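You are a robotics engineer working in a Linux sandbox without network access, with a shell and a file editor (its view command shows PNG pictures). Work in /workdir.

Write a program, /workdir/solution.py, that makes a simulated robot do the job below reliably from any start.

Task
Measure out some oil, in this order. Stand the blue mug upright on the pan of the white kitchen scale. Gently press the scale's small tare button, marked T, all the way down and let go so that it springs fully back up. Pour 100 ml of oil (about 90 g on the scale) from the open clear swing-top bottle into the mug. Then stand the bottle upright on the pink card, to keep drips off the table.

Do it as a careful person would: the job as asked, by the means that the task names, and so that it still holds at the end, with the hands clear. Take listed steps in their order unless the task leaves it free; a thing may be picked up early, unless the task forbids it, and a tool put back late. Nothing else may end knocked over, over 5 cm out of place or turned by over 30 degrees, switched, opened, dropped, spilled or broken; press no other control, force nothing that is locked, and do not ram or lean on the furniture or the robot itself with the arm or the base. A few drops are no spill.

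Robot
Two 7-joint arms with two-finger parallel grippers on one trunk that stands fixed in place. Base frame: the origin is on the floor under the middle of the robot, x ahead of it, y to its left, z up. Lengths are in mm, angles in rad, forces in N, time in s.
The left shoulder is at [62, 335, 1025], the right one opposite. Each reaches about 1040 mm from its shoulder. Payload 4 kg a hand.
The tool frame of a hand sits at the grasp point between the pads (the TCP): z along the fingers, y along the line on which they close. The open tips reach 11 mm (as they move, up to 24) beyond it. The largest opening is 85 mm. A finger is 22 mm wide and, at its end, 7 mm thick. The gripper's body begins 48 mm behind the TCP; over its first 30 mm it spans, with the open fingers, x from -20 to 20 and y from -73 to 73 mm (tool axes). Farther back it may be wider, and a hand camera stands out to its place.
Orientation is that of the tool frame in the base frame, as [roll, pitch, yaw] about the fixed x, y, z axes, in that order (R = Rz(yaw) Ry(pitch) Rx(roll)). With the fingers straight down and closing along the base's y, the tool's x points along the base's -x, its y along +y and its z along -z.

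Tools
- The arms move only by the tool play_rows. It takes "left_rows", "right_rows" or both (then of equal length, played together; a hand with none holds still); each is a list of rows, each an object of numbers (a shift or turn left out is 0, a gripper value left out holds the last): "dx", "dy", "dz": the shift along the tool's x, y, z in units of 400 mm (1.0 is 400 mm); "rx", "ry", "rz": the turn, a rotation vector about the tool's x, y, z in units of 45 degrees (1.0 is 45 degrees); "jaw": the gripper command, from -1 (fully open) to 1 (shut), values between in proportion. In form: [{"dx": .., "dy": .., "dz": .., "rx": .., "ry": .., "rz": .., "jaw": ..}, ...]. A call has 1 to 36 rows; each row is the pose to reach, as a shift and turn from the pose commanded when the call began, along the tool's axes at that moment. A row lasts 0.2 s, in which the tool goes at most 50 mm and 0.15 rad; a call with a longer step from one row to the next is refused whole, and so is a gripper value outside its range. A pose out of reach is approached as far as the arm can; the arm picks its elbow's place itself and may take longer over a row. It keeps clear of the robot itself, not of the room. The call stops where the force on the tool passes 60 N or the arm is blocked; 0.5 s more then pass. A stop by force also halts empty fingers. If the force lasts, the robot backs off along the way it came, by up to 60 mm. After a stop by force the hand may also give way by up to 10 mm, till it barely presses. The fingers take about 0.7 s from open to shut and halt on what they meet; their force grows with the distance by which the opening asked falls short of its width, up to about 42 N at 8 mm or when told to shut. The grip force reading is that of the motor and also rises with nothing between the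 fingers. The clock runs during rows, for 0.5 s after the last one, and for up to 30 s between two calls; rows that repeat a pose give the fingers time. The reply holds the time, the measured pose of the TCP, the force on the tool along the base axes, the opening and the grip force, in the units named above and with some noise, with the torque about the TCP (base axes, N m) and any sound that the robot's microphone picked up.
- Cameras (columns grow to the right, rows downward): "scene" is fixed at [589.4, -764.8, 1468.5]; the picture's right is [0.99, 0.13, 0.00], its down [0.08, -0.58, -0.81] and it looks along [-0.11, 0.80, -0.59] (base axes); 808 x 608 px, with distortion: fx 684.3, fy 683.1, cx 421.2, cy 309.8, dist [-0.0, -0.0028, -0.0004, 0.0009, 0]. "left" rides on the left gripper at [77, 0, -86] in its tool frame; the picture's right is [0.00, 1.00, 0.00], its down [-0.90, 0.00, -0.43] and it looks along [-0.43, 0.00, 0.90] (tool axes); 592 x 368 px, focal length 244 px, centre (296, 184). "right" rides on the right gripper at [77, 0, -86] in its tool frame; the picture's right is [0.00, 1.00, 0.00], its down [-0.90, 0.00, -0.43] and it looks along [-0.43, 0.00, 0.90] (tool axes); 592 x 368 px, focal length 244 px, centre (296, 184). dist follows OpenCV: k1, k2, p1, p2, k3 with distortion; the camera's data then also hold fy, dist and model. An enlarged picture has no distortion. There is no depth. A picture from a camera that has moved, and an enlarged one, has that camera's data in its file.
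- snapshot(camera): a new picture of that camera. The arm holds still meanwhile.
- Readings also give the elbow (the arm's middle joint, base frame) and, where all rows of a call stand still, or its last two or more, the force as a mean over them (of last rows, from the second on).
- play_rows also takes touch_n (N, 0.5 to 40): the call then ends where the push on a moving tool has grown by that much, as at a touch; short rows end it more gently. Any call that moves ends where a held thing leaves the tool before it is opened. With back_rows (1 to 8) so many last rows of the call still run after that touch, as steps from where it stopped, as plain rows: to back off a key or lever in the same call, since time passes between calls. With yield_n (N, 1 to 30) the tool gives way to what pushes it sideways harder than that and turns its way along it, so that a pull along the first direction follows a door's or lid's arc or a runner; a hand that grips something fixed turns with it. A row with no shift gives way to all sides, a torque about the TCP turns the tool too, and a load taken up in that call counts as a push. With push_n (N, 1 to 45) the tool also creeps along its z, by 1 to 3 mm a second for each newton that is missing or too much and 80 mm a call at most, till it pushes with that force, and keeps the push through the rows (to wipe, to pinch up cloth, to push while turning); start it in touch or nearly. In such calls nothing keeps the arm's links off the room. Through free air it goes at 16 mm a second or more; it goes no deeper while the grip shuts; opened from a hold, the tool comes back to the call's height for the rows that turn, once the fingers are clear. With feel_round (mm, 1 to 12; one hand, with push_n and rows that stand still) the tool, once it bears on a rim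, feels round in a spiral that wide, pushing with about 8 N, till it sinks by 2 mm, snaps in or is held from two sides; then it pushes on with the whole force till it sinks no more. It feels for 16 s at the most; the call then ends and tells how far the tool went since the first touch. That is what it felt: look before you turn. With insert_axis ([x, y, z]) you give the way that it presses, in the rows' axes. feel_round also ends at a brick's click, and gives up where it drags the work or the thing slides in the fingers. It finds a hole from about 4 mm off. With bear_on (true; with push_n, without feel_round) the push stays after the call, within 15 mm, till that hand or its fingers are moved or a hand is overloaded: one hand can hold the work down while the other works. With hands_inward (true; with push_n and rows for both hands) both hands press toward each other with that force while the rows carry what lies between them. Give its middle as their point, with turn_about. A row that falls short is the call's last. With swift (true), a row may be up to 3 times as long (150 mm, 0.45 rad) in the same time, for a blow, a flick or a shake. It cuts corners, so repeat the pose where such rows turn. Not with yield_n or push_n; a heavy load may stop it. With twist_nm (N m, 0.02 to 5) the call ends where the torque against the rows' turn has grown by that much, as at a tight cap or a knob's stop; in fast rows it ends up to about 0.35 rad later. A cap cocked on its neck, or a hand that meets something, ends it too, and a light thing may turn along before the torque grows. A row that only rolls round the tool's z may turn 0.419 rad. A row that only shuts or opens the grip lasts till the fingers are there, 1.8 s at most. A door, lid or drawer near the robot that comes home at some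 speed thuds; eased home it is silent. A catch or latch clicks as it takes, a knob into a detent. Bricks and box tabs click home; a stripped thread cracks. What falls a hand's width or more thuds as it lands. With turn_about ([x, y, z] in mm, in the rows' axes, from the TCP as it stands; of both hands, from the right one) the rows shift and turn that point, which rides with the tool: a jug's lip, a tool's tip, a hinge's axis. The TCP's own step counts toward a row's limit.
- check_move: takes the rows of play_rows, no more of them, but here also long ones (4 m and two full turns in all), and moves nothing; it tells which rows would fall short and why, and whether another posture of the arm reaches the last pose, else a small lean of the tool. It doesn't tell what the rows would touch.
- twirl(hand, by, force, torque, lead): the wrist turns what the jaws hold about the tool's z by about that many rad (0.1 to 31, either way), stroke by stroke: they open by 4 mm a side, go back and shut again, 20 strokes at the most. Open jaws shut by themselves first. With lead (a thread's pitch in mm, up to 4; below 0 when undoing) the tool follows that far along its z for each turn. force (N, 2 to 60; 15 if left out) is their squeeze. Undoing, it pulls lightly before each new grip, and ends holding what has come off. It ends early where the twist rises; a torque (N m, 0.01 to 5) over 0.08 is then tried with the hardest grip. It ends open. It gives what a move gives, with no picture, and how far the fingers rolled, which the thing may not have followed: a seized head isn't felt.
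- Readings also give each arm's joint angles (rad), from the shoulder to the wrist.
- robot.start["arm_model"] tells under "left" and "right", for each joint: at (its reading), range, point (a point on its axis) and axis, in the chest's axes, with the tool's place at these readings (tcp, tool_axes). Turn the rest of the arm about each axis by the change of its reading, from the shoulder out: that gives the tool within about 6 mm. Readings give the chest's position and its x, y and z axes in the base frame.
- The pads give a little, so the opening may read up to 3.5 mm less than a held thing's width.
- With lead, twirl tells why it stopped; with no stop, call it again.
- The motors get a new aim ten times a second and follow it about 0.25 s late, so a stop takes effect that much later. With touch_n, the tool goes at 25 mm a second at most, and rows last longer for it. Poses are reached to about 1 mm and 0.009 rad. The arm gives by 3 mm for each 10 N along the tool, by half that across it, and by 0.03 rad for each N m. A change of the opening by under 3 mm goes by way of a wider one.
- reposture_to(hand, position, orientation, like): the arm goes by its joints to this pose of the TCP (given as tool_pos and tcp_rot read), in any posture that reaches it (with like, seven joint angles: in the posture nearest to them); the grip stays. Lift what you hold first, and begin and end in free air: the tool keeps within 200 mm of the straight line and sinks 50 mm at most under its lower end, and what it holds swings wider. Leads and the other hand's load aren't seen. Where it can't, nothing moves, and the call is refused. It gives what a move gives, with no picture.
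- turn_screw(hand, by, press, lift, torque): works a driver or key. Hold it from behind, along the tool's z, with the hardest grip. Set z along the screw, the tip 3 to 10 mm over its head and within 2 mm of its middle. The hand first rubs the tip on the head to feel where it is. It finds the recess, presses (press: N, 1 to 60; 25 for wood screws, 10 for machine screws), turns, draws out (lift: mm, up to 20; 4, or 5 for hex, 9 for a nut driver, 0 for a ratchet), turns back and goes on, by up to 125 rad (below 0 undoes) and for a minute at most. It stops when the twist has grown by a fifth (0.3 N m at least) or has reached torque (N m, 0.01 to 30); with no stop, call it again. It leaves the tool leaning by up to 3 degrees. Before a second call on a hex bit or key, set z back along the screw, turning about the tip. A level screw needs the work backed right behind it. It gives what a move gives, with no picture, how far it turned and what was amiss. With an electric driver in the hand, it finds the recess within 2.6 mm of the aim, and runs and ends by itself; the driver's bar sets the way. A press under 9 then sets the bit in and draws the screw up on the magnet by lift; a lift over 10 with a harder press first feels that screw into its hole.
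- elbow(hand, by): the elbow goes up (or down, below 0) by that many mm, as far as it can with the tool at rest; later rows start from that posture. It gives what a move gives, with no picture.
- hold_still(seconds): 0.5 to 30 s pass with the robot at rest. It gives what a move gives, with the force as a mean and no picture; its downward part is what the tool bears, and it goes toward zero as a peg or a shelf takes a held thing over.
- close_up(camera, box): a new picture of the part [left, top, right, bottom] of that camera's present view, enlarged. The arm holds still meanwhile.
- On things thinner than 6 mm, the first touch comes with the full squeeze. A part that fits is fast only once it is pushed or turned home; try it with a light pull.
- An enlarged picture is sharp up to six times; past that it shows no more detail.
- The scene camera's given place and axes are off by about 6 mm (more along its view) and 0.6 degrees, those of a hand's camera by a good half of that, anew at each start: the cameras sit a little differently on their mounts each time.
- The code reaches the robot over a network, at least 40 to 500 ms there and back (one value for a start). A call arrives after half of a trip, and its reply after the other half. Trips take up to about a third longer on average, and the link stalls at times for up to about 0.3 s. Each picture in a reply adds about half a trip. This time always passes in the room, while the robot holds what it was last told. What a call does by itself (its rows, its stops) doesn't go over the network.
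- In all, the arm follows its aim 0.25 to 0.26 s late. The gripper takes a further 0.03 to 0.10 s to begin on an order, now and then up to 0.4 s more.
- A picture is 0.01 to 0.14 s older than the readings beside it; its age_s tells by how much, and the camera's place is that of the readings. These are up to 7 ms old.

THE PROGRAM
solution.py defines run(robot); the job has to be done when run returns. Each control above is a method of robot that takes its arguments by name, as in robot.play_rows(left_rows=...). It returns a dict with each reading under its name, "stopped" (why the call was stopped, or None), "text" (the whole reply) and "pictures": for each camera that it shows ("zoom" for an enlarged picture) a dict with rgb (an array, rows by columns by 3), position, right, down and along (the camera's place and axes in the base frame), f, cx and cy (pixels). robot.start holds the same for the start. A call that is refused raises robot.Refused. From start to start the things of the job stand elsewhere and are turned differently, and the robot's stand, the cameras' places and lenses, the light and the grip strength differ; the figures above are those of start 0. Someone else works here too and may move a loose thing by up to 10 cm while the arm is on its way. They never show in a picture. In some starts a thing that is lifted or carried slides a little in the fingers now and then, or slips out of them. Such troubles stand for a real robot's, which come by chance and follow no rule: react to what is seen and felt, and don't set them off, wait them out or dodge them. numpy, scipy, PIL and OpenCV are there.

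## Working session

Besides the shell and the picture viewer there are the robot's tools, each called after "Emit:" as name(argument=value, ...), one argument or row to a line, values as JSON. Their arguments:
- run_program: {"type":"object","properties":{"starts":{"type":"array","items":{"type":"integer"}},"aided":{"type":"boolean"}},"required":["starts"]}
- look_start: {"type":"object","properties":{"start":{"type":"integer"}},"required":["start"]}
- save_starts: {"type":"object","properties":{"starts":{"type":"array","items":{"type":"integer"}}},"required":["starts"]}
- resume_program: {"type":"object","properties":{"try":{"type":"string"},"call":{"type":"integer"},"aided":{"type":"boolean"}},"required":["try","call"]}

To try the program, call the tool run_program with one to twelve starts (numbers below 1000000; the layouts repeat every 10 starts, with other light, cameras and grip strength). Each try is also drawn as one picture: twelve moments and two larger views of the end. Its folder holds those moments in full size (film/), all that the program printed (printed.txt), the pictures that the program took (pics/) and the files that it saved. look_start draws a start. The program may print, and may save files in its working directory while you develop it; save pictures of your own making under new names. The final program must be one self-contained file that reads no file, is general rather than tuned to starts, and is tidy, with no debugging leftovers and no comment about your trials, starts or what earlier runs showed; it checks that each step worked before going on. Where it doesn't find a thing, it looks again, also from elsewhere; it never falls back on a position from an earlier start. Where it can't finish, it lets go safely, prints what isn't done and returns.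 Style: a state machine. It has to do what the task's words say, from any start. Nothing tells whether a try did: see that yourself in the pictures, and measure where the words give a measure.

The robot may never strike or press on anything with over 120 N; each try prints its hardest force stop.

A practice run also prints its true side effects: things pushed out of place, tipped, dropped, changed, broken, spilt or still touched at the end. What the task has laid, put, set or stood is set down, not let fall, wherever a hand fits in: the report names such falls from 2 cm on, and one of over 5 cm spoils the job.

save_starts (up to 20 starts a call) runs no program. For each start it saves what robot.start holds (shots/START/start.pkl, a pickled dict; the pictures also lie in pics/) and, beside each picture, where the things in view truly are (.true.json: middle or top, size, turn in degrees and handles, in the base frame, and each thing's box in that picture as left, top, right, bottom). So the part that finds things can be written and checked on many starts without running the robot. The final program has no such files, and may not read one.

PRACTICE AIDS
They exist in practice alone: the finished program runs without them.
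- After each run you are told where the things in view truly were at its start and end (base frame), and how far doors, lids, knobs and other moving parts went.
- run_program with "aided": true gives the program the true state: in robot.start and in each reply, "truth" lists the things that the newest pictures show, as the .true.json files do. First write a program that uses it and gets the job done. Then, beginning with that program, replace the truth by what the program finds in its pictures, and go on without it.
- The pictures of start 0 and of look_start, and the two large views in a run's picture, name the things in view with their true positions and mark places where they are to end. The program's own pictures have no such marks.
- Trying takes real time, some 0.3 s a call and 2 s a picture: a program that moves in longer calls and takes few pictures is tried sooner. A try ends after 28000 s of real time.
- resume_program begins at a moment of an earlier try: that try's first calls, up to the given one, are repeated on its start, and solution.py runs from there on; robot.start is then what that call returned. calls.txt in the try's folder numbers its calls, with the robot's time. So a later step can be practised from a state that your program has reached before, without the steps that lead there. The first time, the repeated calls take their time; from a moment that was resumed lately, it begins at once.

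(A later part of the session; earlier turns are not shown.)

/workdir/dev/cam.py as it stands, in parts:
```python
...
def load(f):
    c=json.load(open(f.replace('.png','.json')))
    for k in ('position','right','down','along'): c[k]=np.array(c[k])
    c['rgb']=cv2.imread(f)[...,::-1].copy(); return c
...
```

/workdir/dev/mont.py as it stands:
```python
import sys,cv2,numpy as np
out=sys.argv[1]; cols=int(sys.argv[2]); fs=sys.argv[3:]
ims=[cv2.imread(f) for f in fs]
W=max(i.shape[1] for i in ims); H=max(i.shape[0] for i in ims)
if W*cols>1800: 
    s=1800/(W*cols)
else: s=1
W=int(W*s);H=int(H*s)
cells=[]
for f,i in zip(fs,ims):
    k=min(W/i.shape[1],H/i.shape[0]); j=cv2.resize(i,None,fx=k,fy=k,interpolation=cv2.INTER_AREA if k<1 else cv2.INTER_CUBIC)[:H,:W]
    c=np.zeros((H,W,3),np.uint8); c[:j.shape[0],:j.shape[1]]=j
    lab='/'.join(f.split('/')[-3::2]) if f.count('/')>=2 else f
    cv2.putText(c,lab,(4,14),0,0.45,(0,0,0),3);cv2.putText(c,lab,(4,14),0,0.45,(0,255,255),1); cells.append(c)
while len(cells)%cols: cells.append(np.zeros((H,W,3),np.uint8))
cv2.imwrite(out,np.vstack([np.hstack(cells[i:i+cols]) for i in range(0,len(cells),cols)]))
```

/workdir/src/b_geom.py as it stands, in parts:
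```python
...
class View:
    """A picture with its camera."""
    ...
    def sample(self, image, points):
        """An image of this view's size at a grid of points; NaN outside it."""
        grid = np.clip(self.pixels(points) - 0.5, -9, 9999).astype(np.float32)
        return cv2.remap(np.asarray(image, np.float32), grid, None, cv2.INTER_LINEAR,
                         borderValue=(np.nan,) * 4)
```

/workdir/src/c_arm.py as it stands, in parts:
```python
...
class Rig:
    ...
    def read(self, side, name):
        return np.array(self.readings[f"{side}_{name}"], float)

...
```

Emit:
run_program(
  starts=[20,21,22,23,24,25,26,27,28,29],
  aided=true,
)

```text
start 20: the program ran to its end; ended at 32 s after 16 calls; force stops 0; side effects: none; picture: runs/012_start20/film.png
truly, at the start (base frame, mm): mug middle [422.0, -268.0, 847.0], turned 123.0 degrees; kitchen scale pan top [618.0, 100.0, 818.0], turned -90.0 degrees; kitchen scale tare button middle [514.0, 45.0, 819.0], slid to -0.0 (shut 0.0, open 2.0); swing-top bottle middle [809.0, -47.0, 930.0], turned 7.0 degrees; order card middle [572.0, -176.0, 800.0], turned -26.0 degrees; kitchen scale middle [600.0, 100.0, 809.0], turned -90.0 degrees; bottle cap middle [707.0, -245.0, 913.0], turned 3.0 degrees; dropper cap middle [705.0, -203.0, 875.0], turned -117.0 degrees; bottle cap middle [753.0, -301.0, 913.0], turned 162.0 degrees; bottle stopper middle [782.0, -21.0, 996.0], turned to 115.0 degrees (shut 0.0, open 115.0); bottle cap middle [747.0, -259.0, 894.0], turned 108.0 degrees; oil bottle middle [707.0, -245.0, 863.0], turned 3.0 degrees; lemon sign middle [794.0, -390.0, 928.0], turned -84.0 degrees; dropper cap middle [745.0, -220.0, 875.0], turned 73.0 degrees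; dropper cap middle [733.0, -178.0, 875.0], turned -134.0 degrees; dropper bottle middle [705.0, -203.0, 853.0], turned -117.0 degrees
truly, at the end (base frame, mm): mug middle [422.0, -268.0, 847.0], turned 123.0 degrees; kitchen scale pan top [618.0, 100.0, 818.0], turned -90.0 degrees; kitchen scale tare button middle [514.0, 45.0, 819.0], slid to -0.0 (shut 0.0, open 2.0); swing-top bottle middle [809.0, -47.0, 930.0], turned 7.0 degrees; order card middle [572.0, -176.0, 800.0], turned -26.0 degrees; lemon sign middle [794.0, -390.0, 928.0], turned -84.0 degrees; bottle cap middle [707.0, -245.0, 913.0], turned 3.0 degrees; bottle stopper middle [782.0, -21.0, 996.0], turned to 115.0 degrees (shut 0.0, open 115.0); bottle cap middle [753.0, -301.0, 913.0], turned 162.0 degrees; dropper cap middle [705.0, -203.0, 875.0], turned -117.0 degrees; bottle cap middle [747.0, -259.0, 894.0], turned 108.0 degrees; rose sign middle [833.0, -478.0, 929.0], turned -90.0 degrees; dropper cap middle [745.0, -220.0, 875.0], turned 73.0 degrees; wire lever middle [824.0, -62.0, 1017.0], turned to 0.1 degrees (shut 34.0, open 0.0); dropper cap middle [795.0, -302.0, 875.0], turned 160.0 degrees; rose jar clasp middle [753.0, -488.0, 910.0], turned to 9.0 degrees (shut 184.0, open 9.0)
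truly, parts that move: kitchen scale tare button slides from 0 (shut) to 2 (open) mm: -0 at the start, -0 to -0 on the way, -0 at the end; bottle stopper turns from 0 (shut) to 115 (open) degrees: 115 at the start, 115 to 115 on the way, 115 at the end; wire lever turns from 34 (shut) to 0 (open) degrees: 0.1 at the start, 0.1 to 0.1 on the way, 0.1 at the end; rose jar clasp turns from 184 (shut) to 9 (open) degrees: 9 at the start, 9 to 9 on the way, 9 at the end
left [ 0.227 -0.433 -0.494  1.862  0.209  1.201 -0.754] [ 300.1  170.5 1179.9]
right [ 0.003 -0.62   0.005  1.976  0.002  1.178  0.002] [ 299.7 -329.8 1180. ]
left [ 0.304 -0.548 -0.195  1.946  0.194  1.196 -0.524] [ 300.3  250.6 1180.3]
right [-0.08  -0.599 -0.291  1.943 -0.047  1.178 -0.208] [ 299.3 -249.5 1179.8]
left [ 0.234  0.044 -0.003  1.449  0.216  0.89  -0.309] [ 600.8  250.3 1249.9]
right [-0.161  0.059 -0.431  1.443  0.269  0.892 -0.346] [ 600.5 -249.8 1249.4]
left [ 0.384  0.113 -0.086  1.375  0.408  0.965 -0.581] [ 600.5  170.  1249.2]
right [-0.319  0.028 -0.323  1.473  0.012  0.855 -0.003] [ 600.3 -331.2 1249.1]

start 21: the program ran to its end; ended at 35 s after 16 calls; force stops 0; side effects: none; picture: runs/012_start21/film.png
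truly, at the start (base frame, mm): mug middle [459.0, -182.0, 847.0], turned 114.0 degrees; kitchen scale pan top [568.0, 150.0, 818.0], turned -90.0 degrees; kitchen scale tare button middle [464.0, 95.0, 819.0], slid to -0.0 (shut 0.0, open 2.0); swing-top bottle middle [893.0, -123.0, 930.0], turned 15.0 degrees; order card middle [601.0, -9.0, 800.0], turned 15.0 degrees; kitchen scale middle [550.0, 150.0, 809.0], turned -90.0 degrees; bottle cap middle [657.0, -195.0, 913.0], turned 3.0 degrees
truly, at the end (base frame, mm): mug middle [459.0, -182.0, 847.0], turned 114.0 degrees; kitchen scale pan top [568.0, 150.0, 818.0], turned -90.0 degrees; kitchen scale tare button middle [464.0, 95.0, 819.0], slid to -0.0 (shut 0.0, open 2.0); swing-top bottle middle [893.0, -123.0, 930.0], turned 15.0 degrees; order card middle [601.0, -9.0, 800.0], turned 15.0 degrees; lemon sign middle [744.0, -340.0, 928.0], turned -84.0 degrees; rose sign middle [783.0, -428.0, 929.0], turned -90.0 degrees; bottle cap middle [703.0, -251.0, 913.0], turned 162.0 degrees; bottle cap middle [657.0, -195.0, 913.0], turned 3.0 degrees; rose jar clasp middle [703.0, -438.0, 910.0], turned to 9.0 degrees (shut 184.0, open 9.0); bottle cap middle [697.0, -209.0, 894.0], turned 108.0 degrees; dropper cap middle [745.0, -252.0, 875.0], turned 160.0 degrees; bottle cap middle [772.0, -219.0, 913.0], turned 175.0 degrees; candle middle [944.0, 111.0, 1068.0], turned -90.0 degrees; dropper cap middle [655.0, -153.0, 875.0], turned -117.0 degrees; lavender sign middle [865.0, -263.0, 929.0], turned -84.0 degrees
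truly, parts that move: kitchen scale tare button slides from 0 (shut) to 2 (open) mm: -0 at the start, -0 to -0 on the way, -0 at the end; rose jar clasp turns from 184 (shut) to 9 (open) degrees: 9 at the start, 9 to 9 on the way, 9 at the end
left [ 0.222 -0.435 -0.492  1.862  0.201  1.199 -0.75 ] [ 300.   169.5 1179.7]
right [-0.003 -0.62   0.005  1.977 -0.002  1.175  0.01 ] [ 300.  -330.2 1179.8]
left [ 0.323 -0.546 -0.187  1.944  0.197  1.201 -0.531] [ 299.7  249.5 1180.8]
right [-0.087 -0.599 -0.291  1.944 -0.049  1.176 -0.199] [ 300.2 -250.5 1179.9]
left [ 0.248  0.044  0.014  1.443  0.206  0.897 -0.298] [ 600.5  251.1 1251.2]
right [-0.168  0.058 -0.436  1.443  0.262  0.894 -0.342] [ 599.8 -250.4 1250.1]
left [ 0.401  0.112 -0.068  1.377  0.407  0.967 -0.576] [ 599.7  169.6 1249.6]
right [-0.323  0.026 -0.328  1.471  0.009  0.86  -0.003] [ 599.2 -329.7 1250.4]

start 22: the program ran to its end; ended at 37 s after 16 calls; force stops 0; side effects: none; picture: runs/012_start22/film.png
truly, at the start (base frame, mm): mug middle [443.0, -260.0, 847.0], turned -85.0 degrees; kitchen scale pan top [518.0, 100.0, 818.0], turned -90.0 degrees; kitchen scale tare button middle [414.0, 45.0, 819.0], slid to -0.0 (shut 0.0, open 2.0); swing-top bottle middle [765.0, -92.0, 930.0], turned -90.0 degrees; order card middle [620.0, -70.0, 800.0], turned 0.0 degrees; bottle cap middle [607.0, -245.0, 913.0], turned 3.0 degrees; dropper cap middle [605.0, -203.0, 875.0], turned -117.0 degrees; dropper cap middle [633.0, -178.0, 875.0], turned -134.0 degrees; bottle cap middle [653.0, -301.0, 913.0], turned 162.0 degrees; dropper cap middle [645.0, -220.0, 875.0], turned 73.0 degrees; bottle cap middle [647.0, -259.0, 894.0], turned 108.0 degrees; oil bottle middle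 [607.0, -245.0, 863.0], turned 3.0 degrees; dropper bottle middle [605.0, -203.0, 853.0], turned -117.0 degrees; oil bottle middle [682.0, -203.0, 904.0], turned -161.0 degrees; lemon sign middle [694.0, -390.0, 928.0], turned -84.0 degrees; bottle cap middle [695.0, -241.0, 904.0], turned -161.0 degrees
truly, at the end (base frame, mm): mug middle [443.0, -260.0, 847.0], turned -85.0 degrees; kitchen scale pan top [518.0, 100.0, 818.0], turned -90.0 degrees; kitchen scale tare button middle [414.0, 45.0, 819.0], slid to -0.0 (shut 0.0, open 2.0); swing-top bottle middle [765.0, -92.0, 930.0], turned -90.0 degrees; order card middle [620.0, -70.0, 800.0], turned 0.0 degrees; lemon sign middle [694.0, -390.0, 928.0], turned -84.0 degrees; bottle cap middle [653.0, -301.0, 913.0], turned 162.0 degrees; bottle cap middle [607.0, -245.0, 913.0], turned 3.0 degrees; rose sign middle [733.0, -478.0, 929.0], turned -90.0 degrees; wire lever middle [748.0, -105.0, 1017.0], turned to 0.0 degrees (shut 34.0, open 0.0); lavender sign middle [815.0, -313.0, 929.0], turned -84.0 degrees; bottle cap middle [722.0, -269.0, 913.0], turned 175.0 degrees; candle middle [894.0, 61.0, 1068.0], turned -90.0 degrees; bottle cap middle [647.0, -259.0, 894.0], turned 108.0 degrees; dropper cap middle [695.0, -302.0, 875.0], turned 160.0 degrees; bottle cap middle [695.0, -241.0, 904.0], turned -161.0 degrees
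truly, parts that move: kitchen scale tare button slides from 0 (shut) to 2 (open) mm: -0 at the start, -0 to -0 on the way, -0 at the end; rose jar clasp turns from 184 (shut) to 9 (open) degrees: 9 at the start, 9 to 9 on the way, 9 at the end; wire lever turns from 34 (shut) to 0 (open) degrees: 0 at the start, 0 to 0 on the way, 0 at the end
left [ 0.229 -0.431 -0.494  1.861  0.209  1.203 -0.756] [ 300.   169.9 1180.2]
right [ 0.    -0.621  0.002  1.979  0.     1.173  0.002] [ 299.7 -329.6 1180. ]
left [ 0.307 -0.545 -0.194  1.948  0.19   1.192 -0.522] [ 301.2  248.9 1179.2]
right [-0.084 -0.6   -0.291  1.95  -0.045  1.169 -0.206] [ 299.9 -250.5 1178.4]
left [ 0.237  0.04  -0.007  1.457  0.225  0.888 -0.316] [ 598.8  249.2 1248.7]
right [-0.169  0.061 -0.438  1.442  0.269  0.894 -0.344] [ 601.3 -251.8 1248.8]
left [ 0.386  0.113 -0.089  1.379  0.415  0.965 -0.585] [ 599.9  168.8 1248.6]
right [-0.325  0.03  -0.335  1.468  0.019  0.86  -0.012] [ 600.1 -329.8 1249.9]

start 23: the program ran to its end; ended at 41 s after 16 calls; force stops 0; side effects: none; picture: runs/012_start23/film.png
truly, at the start (base frame, mm): mug middle [474.0, -185.0, 847.0], turned 115.0 degrees; kitchen scale pan top [618.0, 100.0, 818.0], turned -90.0 degrees; kitchen scale tare button middle [514.0, 45.0, 819.0], slid to -0.0 (shut 0.0, open 2.0); swing-top bottle middle [934.0, -161.0, 930.0], turned -177.0 degrees; order card middle [720.0, -70.0, 800.0], turned 0.0 degrees; kitchen scale middle [600.0, 100.0, 809.0], turned -90.0 degrees; bottle cap middle [707.0, -245.0, 913.0], turned 3.0 degrees; dropper cap middle [705.0, -203.0, 875.0], turned -117.0 degrees; dropper cap middle [733.0, -177.0, 875.0], turned -134.0 degrees; oil bottle middle [707.0, -245.0,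 863.0], turned 3.0 degrees; dropper bottle middle [705.0, -203.0, 853.0], turned -117.0 degrees; dropper cap middle [745.0, -220.0, 875.0], turned 73.0 degrees; bottle cap middle [747.0, -259.0, 894.0], turned 108.0 degrees; bottle cap middle [753.0, -301.0, 913.0], turned 162.0 degrees; dropper bottle middle [733.0, -177.0, 853.0], turned -134.0 degrees; oil bottle middle [782.0, -202.0, 904.0], turned -161.0 degrees
truly, at the end (base frame, mm): mug middle [474.0, -185.0, 847.0], turned 115.0 degrees; kitchen scale pan top [618.0, 100.0, 818.0], turned -90.0 degrees; kitchen scale tare button middle [514.0, 45.0, 819.0], slid to -0.0 (shut 0.0, open 2.0); swing-top bottle middle [934.0, -161.0, 930.0], turned -177.0 degrees; order card middle [720.0, -70.0, 800.0], turned 0.0 degrees; lemon sign middle [794.0, -390.0, 928.0], turned -84.0 degrees; bottle cap middle [707.0, -245.0, 913.0], turned 3.0 degrees; bottle cap middle [753.0, -301.0, 913.0], turned 162.0 degrees; dropper cap middle [705.0, -203.0, 875.0], turned -117.0 degrees; bottle cap middle [747.0, -259.0, 894.0], turned 108.0 degrees; dropper cap middle [745.0, -220.0, 875.0], turned 73.0 degrees; rose sign middle [833.0, -477.0, 929.0], turned -90.0 degrees; dropper cap middle [795.0, -302.0, 875.0], turned 160.0 degrees; rose jar clasp middle [754.0, -488.0, 910.0], turned to 9.0 degrees (shut 184.0, open 9.0); bottle cap middle [822.0, -269.0, 913.0], turned 175.0 degrees; dropper cap middle [733.0, -177.0, 875.0], turned -134.0 degrees
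truly, parts that move: kitchen scale tare button slides from 0 (shut) to 2 (open) mm: -0 at the start, -0 to -0 on the way, -0 at the end; rose jar clasp turns from 184 (shut) to 9 (open) degrees: 9 at the start, 9 to 9 on the way, 9 at the end
left [ 0.229 -0.433 -0.487  1.862  0.202  1.199 -0.75 ] [ 299.9  169.8 1180.2]
right [-0.01  -0.621  0.003  1.979 -0.009  1.169  0.016] [ 300.5 -329.9 1180.2]
left [ 0.309 -0.552 -0.19   1.95   0.188  1.196 -0.517] [ 298.8  250.4 1179.8]
right [-0.094 -0.602 -0.291  1.946 -0.056  1.171 -0.192] [ 300.3 -250.1 1179.9]
left [ 0.248  0.044  0.009  1.45   0.218  0.89  -0.311] [ 600.4  250.3 1249.9]
right [-0.175  0.059 -0.443  1.442  0.264  0.894 -0.34 ] [ 600.  -250.4 1250.1]
left [ 0.396  0.112 -0.073  1.375  0.407  0.967 -0.581] [ 600.1  169.9 1250.1]
right [-0.33   0.03  -0.337  1.466  0.014  0.862 -0.007] [ 600.5 -329.8 1250.8]

start 24: the program ran to its end; ended at 37 s after 16 calls; force stops 0; side effects: none; picture: runs/012_start24/film.png
truly, at the start (base frame, mm): mug middle [379.0, -83.0, 847.0], turned 45.0 degrees; kitchen scale pan top [568.0, 100.0, 818.0], turned -90.0 degrees; kitchen scale tare button middle [464.0, 45.0, 819.0], slid to -0.0 (shut 0.0, open 2.0); swing-top bottle middle [824.0, -70.0, 930.0], turned -97.0 degrees; order card middle [670.0, -70.0, 800.0], turned 0.0 degrees; kitchen scale middle [550.0, 100.0, 809.0], turned -90.0 degrees; bottle cap middle [657.0, -245.0, 913.0], turned 3.0 degrees; dropper cap middle [655.0, -203.0, 875.0], turned -117.0 degrees; dropper cap middle [683.0, -177.0, 875.0], turned -134.0 degrees
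truly, at the end (base frame, mm): mug middle [379.0, -83.0, 847.0], turned 45.0 degrees; kitchen scale pan top [568.0, 100.0, 818.0], turned -90.0 degrees; kitchen scale tare button middle [464.0, 45.0, 819.0], slid to -0.0 (shut 0.0, open 2.0); swing-top bottle middle [824.0, -70.0, 930.0], turned -97.0 degrees; order card middle [670.0, -70.0, 800.0], turned 0.0 degrees; lemon sign middle [744.0, -390.0, 928.0], turned -84.0 degrees; bottle cap middle [657.0, -245.0, 913.0], turned 3.0 degrees; bottle cap middle [703.0, -301.0, 913.0], turned 162.0 degrees; rose sign middle [783.0, -477.0, 929.0], turned -90.0 degrees; bottle cap middle [697.0, -259.0, 894.0], turned 108.0 degrees; dropper cap middle [655.0, -203.0, 875.0], turned -117.0 degrees; dropper cap middle [695.0, -220.0, 875.0], turned 73.0 degrees; bottle cap middle [772.0, -269.0, 913.0], turned 175.0 degrees; dropper cap middle [745.0, -302.0, 875.0], turned 160.0 degrees; bottle cap middle [745.0, -241.0, 904.0], turned -161.0 degrees; rose jar clasp middle [704.0, -488.0, 910.0], turned to 9.0 degrees (shut 184.0, open 9.0)
truly, parts that move: kitchen scale tare button slides from 0 (shut) to 2 (open) mm: -0 at the start, -0 to -0 on the way, -0 at the end; wire lever turns from 34 (shut) to 0 (open) degrees: 0.1 at the start, 0.1 to 0.1 on the way, 0.1 at the end; rose jar clasp turns from 184 (shut) to 9 (open) degrees: 9 at the start, 9 to 9 on the way, 9 at the end
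left [ 0.232 -0.429 -0.492  1.861  0.213  1.204 -0.759] [ 300.5  170.1 1180.1]
right [-0.009 -0.621  0.002  1.979 -0.003  1.171  0.012] [ 300.2 -330.1 1180.3]
left [ 0.311 -0.548 -0.194  1.948  0.197  1.197 -0.524] [ 299.8  250.8 1179.7]
right [-0.093 -0.602 -0.295  1.946 -0.051  1.173 -0.195] [ 300.2 -250.4 1179.9]
left [ 0.244  0.038  0.     1.459  0.225  0.885 -0.318] [ 598.4  248.8 1250.2]
right [-0.173  0.058 -0.447  1.445  0.269  0.892 -0.351] [ 599.3 -249.2 1249. ]
left [ 0.391  0.108 -0.082  1.379  0.414  0.965 -0.583] [ 599.   169.7 1250.9]
right [-0.33   0.03  -0.337  1.47   0.016  0.859 -0.009] [ 600.2 -329.6 1249.5]

start 25: the program ran to its end; ended at 36 s after 16 calls; force stops 0; side effects: none; picture: runs/012_start25/film.png
truly, at the start (base frame, mm): mug middle [516.0, -292.0, 847.0], turned 40.0 degrees; kitchen scale pan top [568.0, 50.0, 818.0], turned -90.0 degrees; kitchen scale tare button middle [464.0, -5.0, 819.0], slid to -0.0 (shut 0.0, open 2.0); swing-top bottle middle [934.0, -217.0, 930.0], turned 129.0 degrees; order card middle [670.0, -120.0, 800.0], turned 0.0 degrees; bottle cap middle [657.0, -295.0, 913.0], turned 3.0 degrees; dropper cap middle [655.0, -253.0, 875.0], turned -117.0 degrees; dropper cap middle [683.0, -228.0, 875.0], turned -134.0 degrees; dropper cap middle [695.0, -270.0, 875.0], turned 73.0 degrees; bottle cap middle [703.0, -351.0, 913.0], turned 162.0 degrees; bottle cap middle [697.0, -309.0, 894.0], turned 108.0 degrees; oil bottle middle [657.0, -295.0, 863.0], turned 3.0 degrees; dropper bottle middle [655.0, -253.0, 853.0], turned -117.0 degrees
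truly, at the end (base frame, mm): mug middle [516.0, -292.0, 847.0], turned 40.0 degrees; kitchen scale pan top [568.0, 50.0, 818.0], turned -90.0 degrees; kitchen scale tare button middle [464.0, -5.0, 819.0], slid to -0.0 (shut 0.0, open 2.0); swing-top bottle middle [934.0, -217.0, 930.0], turned 129.0 degrees; order card middle [670.0, -120.0, 800.0], turned 0.0 degrees; lemon sign middle [744.0, -440.0, 928.0], turned -84.0 degrees; bottle cap middle [657.0, -295.0, 913.0], turned 3.0 degrees; bottle cap middle [703.0, -351.0, 913.0], turned 162.0 degrees; dropper cap middle [655.0, -253.0, 875.0], turned -117.0 degrees; bottle cap middle [697.0, -309.0, 894.0], turned 108.0 degrees; dropper cap middle [695.0, -270.0, 875.0], turned 73.0 degrees; dropper cap middle [683.0, -228.0, 875.0], turned -134.0 degrees; bottle cap middle [772.0, -319.0, 913.0], turned 175.0 degrees; bottle cap middle [745.0, -291.0, 904.0], turned -161.0 degrees; oil bottle middle [732.0, -253.0, 904.0], turned -161.0 degrees; bottle cap middle [768.0, -274.0, 913.0], turned 123.0 degrees
truly, parts that move: kitchen scale tare button slides from 0 (shut) to 2 (open) mm: -0 at the start, -0 to -0 on the way, -0 at the end
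left [ 0.223 -0.429 -0.499  1.857  0.211  1.208 -0.761] [ 299.9  169.8 1180.3]
right [ 0.01  -0.625  0.009  1.983  0.005  1.168 -0.002] [ 299.7 -329.8 1179.6]
left [ 0.307 -0.553 -0.195  1.946  0.194  1.203 -0.522] [ 297.8  250.8 1180.9]
right [-0.073 -0.602 -0.286  1.946 -0.042  1.171 -0.209] [ 300.1 -250.8 1180.8]
left [ 0.239  0.044 -0.007  1.452  0.229  0.89  -0.319] [ 600.6  248.4 1250. ]
right [-0.148  0.058 -0.415  1.447  0.264  0.887 -0.342] [ 600.7 -250.5 1248.9]
left [ 0.387  0.113 -0.086  1.374  0.415  0.967 -0.583] [ 600.5  169.2 1250.2]
right [-0.3    0.028 -0.309  1.471  0.016  0.857 -0.012] [ 600.5 -328.8 1249.9]

start 26: the program ran to its end; ended at 39 s after 16 calls; force stops 0; side effects: none; picture: runs/012_start26/film.png
truly, at the start (base frame, mm): mug middle [362.0, -213.0, 847.0], turned -66.0 degrees; kitchen scale pan top [518.0, 50.0, 818.0], turned -90.0 degrees; kitchen scale tare button middle [414.0, -5.0, 819.0], slid to -0.0 (shut 0.0, open 2.0); swing-top bottle middle [876.0, -213.0, 930.0], turned -167.0 degrees; order card middle [476.0, -152.0, 800.0], turned -93.0 degrees; kitchen scale middle [500.0, 50.0, 809.0], turned -90.0 degrees; bottle cap middle [607.0, -295.0, 913.0], turned 3.0 degrees; dropper cap middle [605.0, -253.0, 875.0], turned -117.0 degrees; dropper cap middle [633.0, -228.0, 875.0], turned -134.0 degrees; bottle cap middle [653.0, -351.0, 913.0], turned 162.0 degrees; dropper cap middle [645.0, -270.0, 875.0], turned 73.0 degrees; bottle cap middle [647.0, -309.0, 894.0], turned 108.0 degrees; oil bottle middle [607.0, -295.0, 863.0], turned 3.0 degrees; dropper bottle middle [605.0, -253.0, 853.0], turned -117.0 degrees; oil bottle middle [682.0, -253.0, 904.0], turned -161.0 degrees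; lemon sign middle [694.0, -440.0, 928.0], turned -84.0 degrees
truly, at the end (base frame, mm): mug middle [362.0, -213.0, 847.0], turned -66.0 degrees; kitchen scale pan top [518.0, 50.0, 818.0], turned -90.0 degrees; kitchen scale tare button middle [414.0, -5.0, 819.0], slid to -0.0 (shut 0.0, open 2.0); swing-top bottle middle [876.0, -213.0, 930.0], turned -167.0 degrees; order card middle [476.0, -152.0, 800.0], turned -93.0 degrees; lemon sign middle [694.0, -440.0, 928.0], turned -84.0 degrees; bottle cap middle [607.0, -295.0, 913.0], turned 3.0 degrees; bottle cap middle [653.0, -351.0, 913.0], turned 162.0 degrees; bottle cap middle [722.0, -319.0, 913.0], turned 175.0 degrees; bottle cap middle [647.0, -309.0, 894.0], turned 108.0 degrees; bottle cap middle [718.0, -274.0, 913.0], turned 123.0 degrees; bottle cap middle [695.0, -291.0, 904.0], turned -161.0 degrees; dropper cap middle [645.0, -270.0, 875.0], turned 73.0 degrees; dropper cap middle [605.0, -253.0, 875.0], turned -117.0 degrees; lavender sign middle [815.0, -363.0, 929.0], turned -84.0 degrees; oil bottle middle [682.0, -253.0, 904.0], turned -161.0 degrees
truly, parts that move: kitchen scale tare button slides from 0 (shut) to 2 (open) mm: -0 at the start, -0 to -0 on the way, -0 at the end; wire lever turns from 34 (shut) to 0 (open) degrees: 0.1 at the start, 0.1 to 0.1 on the way, 0.1 at the end
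left [ 0.23  -0.433 -0.492  1.864  0.211  1.201 -0.757] [ 299.8  170.  1180. ]
right [ 0.002 -0.62   0.005  1.977  0.002  1.175  0.003] [ 300.2 -330.1 1180.2]
left [ 0.309 -0.548 -0.197  1.946  0.197  1.196 -0.525] [ 300.   249.3 1180.6]
right [-0.084 -0.6   -0.295  1.943 -0.045  1.18  -0.208] [ 299.1 -249.7 1180.1]
left [ 0.239  0.045  0.002  1.447  0.216  0.892 -0.304] [ 601.5  250.6 1251. ]
right [-0.166  0.054 -0.428  1.45   0.258  0.888 -0.339] [ 599.  -251.5 1249.1]
left [ 0.387  0.112 -0.077  1.374  0.403  0.965 -0.571] [ 601.1  171.8 1250.6]
right [-0.318  0.028 -0.319  1.473  0.007  0.857  0.   ] [ 599.7 -331.1 1249.1]

start 27: the program ran to its end; ended at 39 s after 16 calls; force stops 0; side effects: none; picture: runs/012_start27/film.png
truly, at the start (base frame, mm): mug middle [466.0, -382.0, 847.0], turned -14.0 degrees; kitchen scale pan top [568.0, 50.0, 818.0], turned -90.0 degrees; kitchen scale tare button middle [464.0, -5.0, 819.0], slid to -0.0 (shut 0.0, open 2.0); swing-top bottle middle [822.0, -116.0, 930.0], turned -10.0 degrees; order card middle [514.0, -213.0, 800.0], turned 51.0 degrees; kitchen scale middle [550.0, 50.0, 809.0], turned -90.0 degrees; bottle cap middle [657.0, -295.0, 913.0], turned 3.0 degrees; bottle stopper middle [804.0, -83.0, 996.0], turned to 115.0 degrees (shut 0.0, open 115.0); dropper cap middle [655.0, -253.0, 875.0], turned -117.0 degrees; bottle cap middle [703.0, -351.0, 913.0], turned 162.0 degrees; lemon sign middle [744.0, -440.0, 928.0], turned -84.0 degrees; dropper cap middle [683.0, -228.0, 875.0], turned -134.0 degrees; wire lever middle [832.0, -135.0, 1017.0], turned to 0.1 degrees (shut 34.0, open 0.0); bottle cap middle [697.0, -309.0, 894.0], turned 108.0 degrees; oil bottle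 middle [657.0, -295.0, 863.0], turned 3.0 degrees; dropper cap middle [695.0, -270.0, 875.0], turned 73.0 degrees
truly, at the end (base frame, mm): mug middle [466.0, -382.0, 847.0], turned -14.0 degrees; kitchen scale pan top [568.0, 50.0, 818.0], turned -90.0 degrees; kitchen scale tare button middle [464.0, -5.0, 819.0], slid to -0.0 (shut 0.0, open 2.0); swing-top bottle middle [822.0, -116.0, 930.0], turned -10.0 degrees; order card middle [514.0, -213.0, 800.0], turned 51.0 degrees; lemon sign middle [744.0, -440.0, 928.0], turned -84.0 degrees; bottle cap middle [657.0, -295.0, 913.0], turned 3.0 degrees; bottle cap middle [703.0, -351.0, 913.0], turned 162.0 degrees; dropper cap middle [655.0, -253.0, 875.0], turned -117.0 degrees; bottle cap middle [697.0, -309.0, 894.0], turned 108.0 degrees; dropper cap middle [695.0, -270.0, 875.0], turned 73.0 degrees; bottle cap middle [772.0, -319.0, 913.0], turned 175.0 degrees; dropper cap middle [683.0, -228.0, 875.0], turned -134.0 degrees; bottle cap middle [745.0, -291.0, 904.0], turned -161.0 degrees; oil bottle middle [732.0, -253.0, 904.0], turned -161.0 degrees; bottle cap middle [768.0, -274.0, 913.0], turned 123.0 degrees
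truly, parts that move: kitchen scale tare button slides from 0 (shut) to 2 (open) mm: -0 at the start, -0 to -0 on the way, -0 at the end; bottle stopper turns from 0 (shut) to 115 (open) degrees: 115 at the start, 115 to 115 on the way, 115 at the end; wire lever turns from 34 (shut) to 0 (open) degrees: 0.1 at the start, 0.1 to 0.1 on the way, 0.1 at the end
left [ 0.229 -0.435 -0.492  1.864  0.208  1.199 -0.756] [ 299.7  169.7 1179.9]
right [ 0.007 -0.623  0.005  1.981  0.005  1.171 -0.003] [ 300.  -330.  1180.3]
left [ 0.311 -0.552 -0.188  1.953  0.195  1.19  -0.518] [ 300.   251.5 1179.2]
right [-0.079 -0.602 -0.293  1.944 -0.044  1.175 -0.213] [ 299.  -249.4 1180.4]
left [ 0.234  0.044 -0.002  1.456  0.218  0.881 -0.307] [ 601.3  251.7 1248.2]
right [-0.155  0.059 -0.428  1.443  0.271  0.894 -0.351] [ 600.3 -249.4 1249.2]
left [ 0.389  0.115 -0.084  1.368  0.412  0.97  -0.581] [ 600.9  169.1 1250.9]
right [-0.314  0.03  -0.321  1.466  0.016  0.86  -0.01 ] [ 600.9 -330.  1250.5]

start 28: the program ran to its end; ended at 40 s after 16 calls; force stops 0; side effects: none; picture: runs/012_start28/film.png
truly, at the start (base frame, mm): mug middle [441.0, -280.0, 847.0], turned 1.0 degrees; kitchen scale pan top [568.0, 100.0, 818.0], turned -90.0 degrees; kitchen scale tare button middle [464.0, 45.0, 819.0], slid to -0.0 (shut 0.0, open 2.0); swing-top bottle middle [923.0, -166.0, 930.0], turned -45.0 degrees; order card middle [528.0, -70.0, 800.0], turned 146.0 degrees; kitchen scale middle [550.0, 100.0, 809.0], turned -90.0 degrees
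truly, at the end (base frame, mm): mug middle [441.0, -280.0, 847.0], turned 1.0 degrees; kitchen scale pan top [568.0, 100.0, 818.0], turned -90.0 degrees; kitchen scale tare button middle [464.0, 45.0, 819.0], slid to -0.0 (shut 0.0, open 2.0); swing-top bottle middle [923.0, -166.0, 930.0], turned -45.0 degrees; order card middle [528.0, -70.0, 800.0], turned 146.0 degrees; lemon sign middle [744.0, -390.0, 928.0], turned -84.0 degrees; bottle cap middle [657.0, -245.0, 913.0], turned 3.0 degrees; bottle cap middle [703.0, -301.0, 913.0], turned 162.0 degrees; rose sign middle [783.0, -478.0, 929.0], turned -90.0 degrees; bottle cap middle [697.0, -259.0, 894.0], turned 108.0 degrees; dropper cap middle [655.0, -203.0, 875.0], turned -117.0 degrees; dropper cap middle [695.0, -220.0, 875.0], turned 73.0 degrees; bottle cap middle [772.0, -269.0, 913.0], turned 175.0 degrees; dropper cap middle [745.0, -302.0, 875.0], turned 160.0 degrees; bottle cap middle [745.0, -241.0, 904.0], turned -161.0 degrees; rose jar clasp middle [703.0, -488.0, 910.0], turned to 9.0 degrees (shut 184.0, open 9.0)
truly, parts that move: kitchen scale tare button slides from 0 (shut) to 2 (open) mm: -0 at the start, -0 to -0 on the way, -0 at the end; rose jar clasp turns from 184 (shut) to 9 (open) degrees: 9 at the start, 9 to 9 on the way, 9 at the end
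left [ 0.234 -0.435 -0.485  1.864  0.206  1.201 -0.752] [ 300.   170.1 1180.2]
right [-0.014 -0.621 -0.002  1.979 -0.005  1.171  0.019] [ 300.3 -329.9 1180.2]
left [ 0.312 -0.553 -0.188  1.95   0.192  1.196 -0.52 ] [ 299.   250.5 1179.3]
right [-0.101 -0.602 -0.3    1.943 -0.059  1.18  -0.195] [ 299.  -248.6 1179.7]
left [ 0.234  0.042 -0.002  1.456  0.218  0.885 -0.311] [ 600.9  252.3 1249.1]
right [-0.183  0.054 -0.456  1.45   0.271  0.887 -0.353] [ 598.5 -249.5 1249.2]
left [ 0.386  0.112 -0.086  1.375  0.412  0.967 -0.583] [ 600.2  170.6 1249.8]
right [-0.339  0.026 -0.347  1.473  0.016  0.855 -0.014] [ 599.6 -329.1 1250.1]

start 29: the program ran to its end; ended at 33 s after 16 calls; force stops 0; side effects: none; picture: runs/012_start29/film.png
truly, at the start (base frame, mm): mug middle [356.0, -158.0, 847.0], turned 73.0 degrees; kitchen scale pan top [518.0, 100.0, 818.0], turned -90.0 degrees; kitchen scale tare button middle [414.0, 45.0, 819.0], slid to -0.0 (shut 0.0, open 2.0); swing-top bottle middle [765.0, -92.0, 930.0], turned -90.0 degrees; order card middle [620.0, -70.0, 800.0], turned 0.0 degrees; kitchen scale middle [500.0, 100.0, 809.0], turned -90.0 degrees; bottle cap middle [607.0, -245.0, 913.0], turned 3.0 degrees; dropper cap middle [605.0, -203.0, 875.0], turned -117.0 degrees; bottle cap middle [653.0, -301.0, 913.0], turned 162.0 degrees; dropper cap middle [633.0, -178.0, 875.0], turned -134.0 degrees; bottle cap middle [647.0, -259.0, 894.0], turned 108.0 degrees; dropper cap middle [645.0, -220.0, 875.0], turned 73.0 degrees; wire lever middle [748.0, -105.0, 1017.0], turned to 0.0 degrees (shut 34.0, open 0.0); oil bottle middle [607.0, -245.0, 863.0], turned 3.0 degrees; dropper bottle middle [605.0, -203.0, 853.0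], turned -117.0 degrees; lemon sign middle [694.0, -390.0, 928.0], turned -84.0 degrees
truly, at the end (base frame, mm): mug middle [356.0, -158.0, 847.0], turned 73.0 degrees; kitchen scale pan top [518.0, 100.0, 818.0], turned -90.0 degrees; kitchen scale tare button middle [414.0, 45.0, 819.0], slid to -0.0 (shut 0.0, open 2.0); swing-top bottle middle [765.0, -92.0, 930.0], turned -90.0 degrees; order card middle [620.0, -70.0, 800.0], turned 0.0 degrees; lemon sign middle [694.0, -390.0, 928.0], turned -84.0 degrees; bottle cap middle [653.0, -301.0, 913.0], turned 162.0 degrees; bottle cap middle [607.0, -245.0, 913.0], turned 3.0 degrees; rose sign middle [733.0, -478.0, 929.0], turned -90.0 degrees; wire lever middle [748.0, -105.0, 1017.0], turned to 0.0 degrees (shut 34.0, open 0.0); lavender sign middle [815.0, -313.0, 929.0], turned -84.0 degrees; bottle cap middle [722.0, -269.0, 913.0], turned 175.0 degrees; candle middle [894.0, 61.0, 1068.0], turned -90.0 degrees; bottle cap middle [647.0, -259.0, 894.0], turned 108.0 degrees; dropper cap middle [695.0, -302.0, 875.0], turned 160.0 degrees; bottle cap middle [695.0, -241.0, 904.0], turned -161.0 degrees
truly, parts that move: kitchen scale tare button slides from 0 (shut) to 2 (open) mm: -0 at the start, -0 to -0 on the way, -0 at the end; wire lever turns from 34 (shut) to 0 (open) degrees: 0 at the start, 0 to 0 on the way, 0 at the end
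left [ 0.229 -0.429 -0.494  1.861  0.211  1.206 -0.761] [ 299.9  170.1 1179.6]
right [-0.012 -0.623 -0.003  1.981 -0.003  1.171  0.009] [ 299.7 -329.8 1179.8]
left [ 0.309 -0.546 -0.195  1.946  0.195  1.197 -0.525] [ 299.6  249.7 1180. ]
right [-0.096 -0.602 -0.298  1.944 -0.051  1.175 -0.199] [ 300.  -250.  1180.4]
left [ 0.237  0.04  -0.003  1.457  0.22   0.885 -0.312] [ 599.7  250.3 1249.6]
right [-0.175  0.059 -0.45   1.44   0.276  0.897 -0.353] [ 599.7 -249.9 1250.5]
left [ 0.386  0.11  -0.087  1.381  0.412  0.963 -0.585] [ 599.2  169.5 1249.8]
right [-0.332  0.03  -0.344  1.468  0.023  0.859 -0.016] [ 600.6 -329.8 1249.7]
```

```bash
cd /workdir; ls runs/012_start25/pics/*.png | xargs -n1 basename | tr '\n' ' '; python dev/mont.py tmp/a.png 3 $(ls runs/012_start25/pics/*.png | sed -n '4,12p'); python - <<'E'
import json
T=json.load(open('/workdir/runs/012_start25/truth.json'))
for k,t in T.items():
    if any(w in k for w in ('basket','candel','sign','jar','herb','mortar','snuff')): print(k,t.get('centre'),t.get('size'),t.get('yaw'))
E
```

```text
000_left.png 000_right.png 000_scene.png 007_left.png 008_right.png 010_left.png 011_right.png 014_left.png 015_right.png 017_left.png 018_right.png 019_scene.png lemon sign [744.0, -440.0, 928.0] [73.0, 22.0, 242.0] -84.0
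```

View /workdir/tmp/a.png

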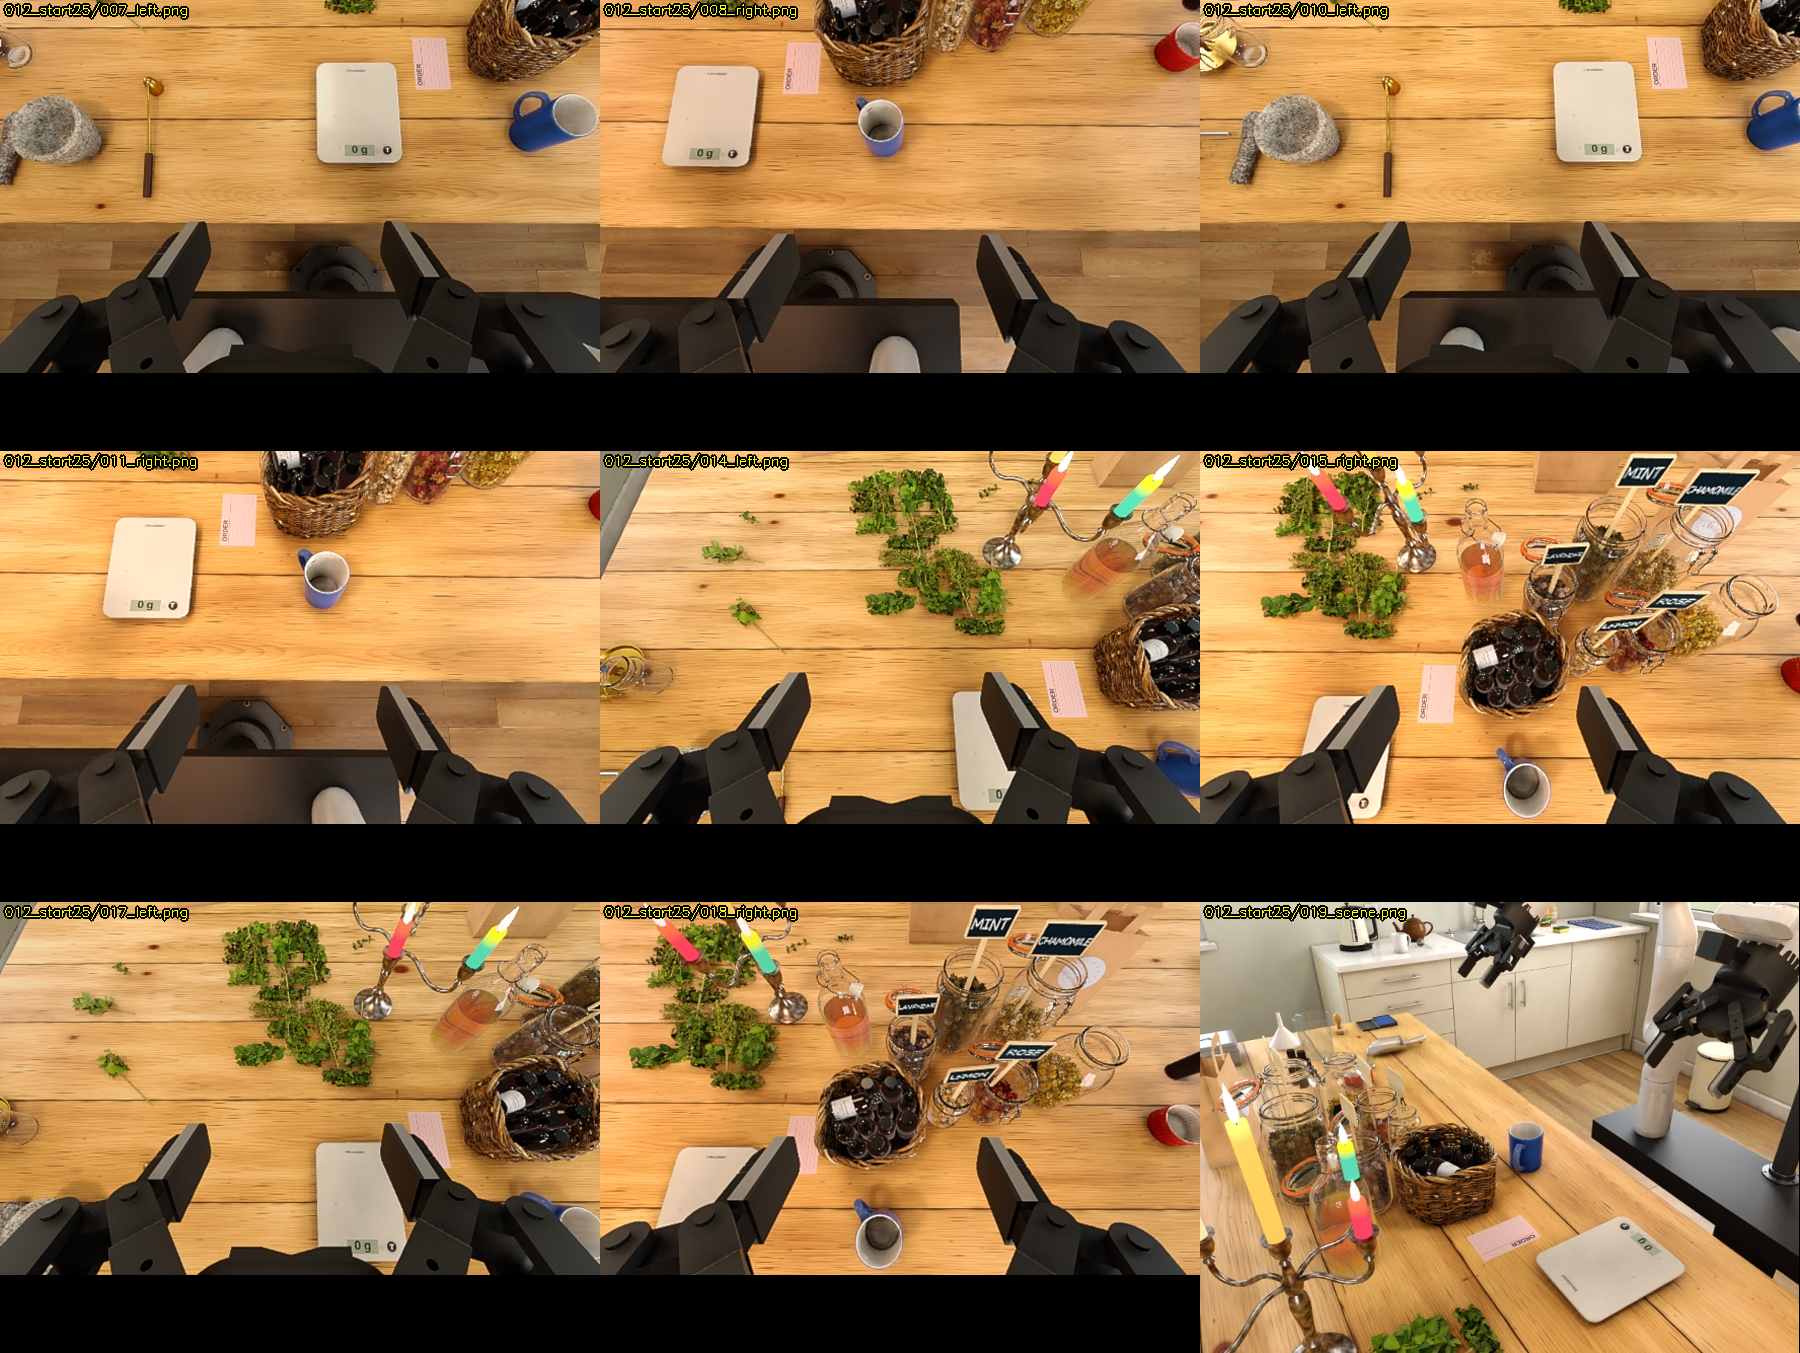

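```bash
cd /workdir; cat > dev/off.py <<'E'
import glob,json,os,sys
for f in sorted(glob.glob('/workdir/src/[a-e]_*.py')): exec(open(f).read())
np.set_printoptions(precision=1,suppress=True,linewidth=170)
def loadview(f):
    c=json.load(open(f.replace('.png','.json'))); c['rgb']=cv2.imread(f)[...,::-1]; v=View(c); v.file=f; return v
def pics(run,cam=''): return sorted(glob.glob(f'{run}/pics/*{cam}.png'))
def survey(run):
    L=[loadview(f) for f in pics(run,'left')[1:5]]; R=[loadview(f) for f in pics(run,'right')[1:5]]
    return L,R
def truth(run): return json.load(open(f'{run}/truth.json'))
def save(im,name='a'): cv2.imwrite(f'/workdir/tmp/{name}.png',np.nan_to_num(im).clip(0,255).astype(np.uint8)[...,::-1] if im.ndim==3 else im)
def tile(ims,cols):
    ims=[np.nan_to_num(np.asarray(i,np.float32)) for i in ims]; ims=[i if i.ndim==3 else np.dstack([i]*3) for i in ims]
    H=max(i.shape[0] for i in ims); W=max(i.shape[1] for i in ims)
    ims=[np.pad(i,((0,H-i.shape[0]+2),(0,W-i.shape[1]+2),(0,0))) for i in ims]
    while len(ims)%cols: ims.append(0*ims[0])
    return np.vstack([np.hstack(ims[i:i+cols]) for i in range(0,len(ims),cols)])
E
cat > dev/t1.py <<'E'
exec(open('/workdir/dev/off.py').read())
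TABLE=800
def stereo(a,b,step=2.0):
    if a.position[1]<b.position[1]: a,b=b,a
    xs=a.position[0]+np.arange(760,-40,-step); ys=a.position[1]+np.arange(760,-700,-step)
    G=np.stack([*np.meshgrid(xs,ys,indexing='ij'),np.full((len(xs),len(ys)),TABLE)],-1)
    ims=[]
    for v in (a,b):
        im=v.rgb.astype(np.float32); im[212:]=np.nan
        ims.append(v.sample(im,G))
    ok=np.isfinite(ims[0][...,0])
    m=cv2.StereoSGBM_create(minDisparity=-8,numDisparities=96,blockSize=5,P1=600,P2=2400,disp12MaxDiff=1,uniquenessRatio=12,speckleWindowSize=40,speckleRange=1,mode=cv2.STEREO_SGBM_MODE_HH)
    d=m.compute(*[np.nan_to_num(i).astype(np.uint8) for i in ims])/16
    cols=np.clip((np.arange(d.shape[1])-d).round().astype(int),0,d.shape[1]-1)
    ok=cv2.erode(ok.astype(np.uint8),np.ones((7,7)))>0
    okb=cv2.erode(np.isfinite(ims[1][...,0]).astype(np.uint8),np.ones((7,15)))>0
    ok&=(d>=-8)&np.take_along_axis(okb,cols,1)
    sh=d*step/(d*step+np.linalg.norm(a.position-b.position))
    P=G+(a.position-G)*sh[...,None]
    return P[ok],ims[0],np.where(ok,P[...,2],np.nan)
def hmap(P,cell=5,minn=2):
    i=((1200-P[:,0])/cell).astype(int); j=((700-P[:,1])/cell).astype(int); H=np.zeros((200,280))
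    k=(i>=0)&(i<200)&(j>=0)&(j<280)
    np.maximum.at(H,(i[k],j[k]),P[k,2]); return H
def col(H): 
    c=cv2.applyColorMap(np.nan_to_num((H-790)/400*255).clip(0,255).astype(np.uint8),cv2.COLORMAP_TURBO)[...,::-1].copy(); c[~(H>0)]=0; return c
if __name__=='__main__':
    run='runs/012_start25'; L,R=survey(run); out=[]; Ps=[]
    for a,b in (L[:2],R[:2],L[2:],R[2:]):
        t=time.time(); P,im,h=stereo(a,b); Ps.append(P); out+=[im,col(h)]; print(time.time()-t,np.median(P[:,2]))
    out=[cv2.resize(np.nan_to_num(o).astype(np.float32),None,fx=.8,fy=.8,interpolation=cv2.INTER_AREA) for o in out]
    save(tile(out,2)); save(cv2.resize(col(hmap(np.vstack(Ps))),None,fx=4,fy=4,interpolation=0),'b')
E
python dev/t1.py
```

```text
0.8092069625854492 801.5168820759109
0.46083760261535645 810.7455351427003
0.46594905853271484 801.7771700750279
0.35812830924987793 842.6503125496797
```

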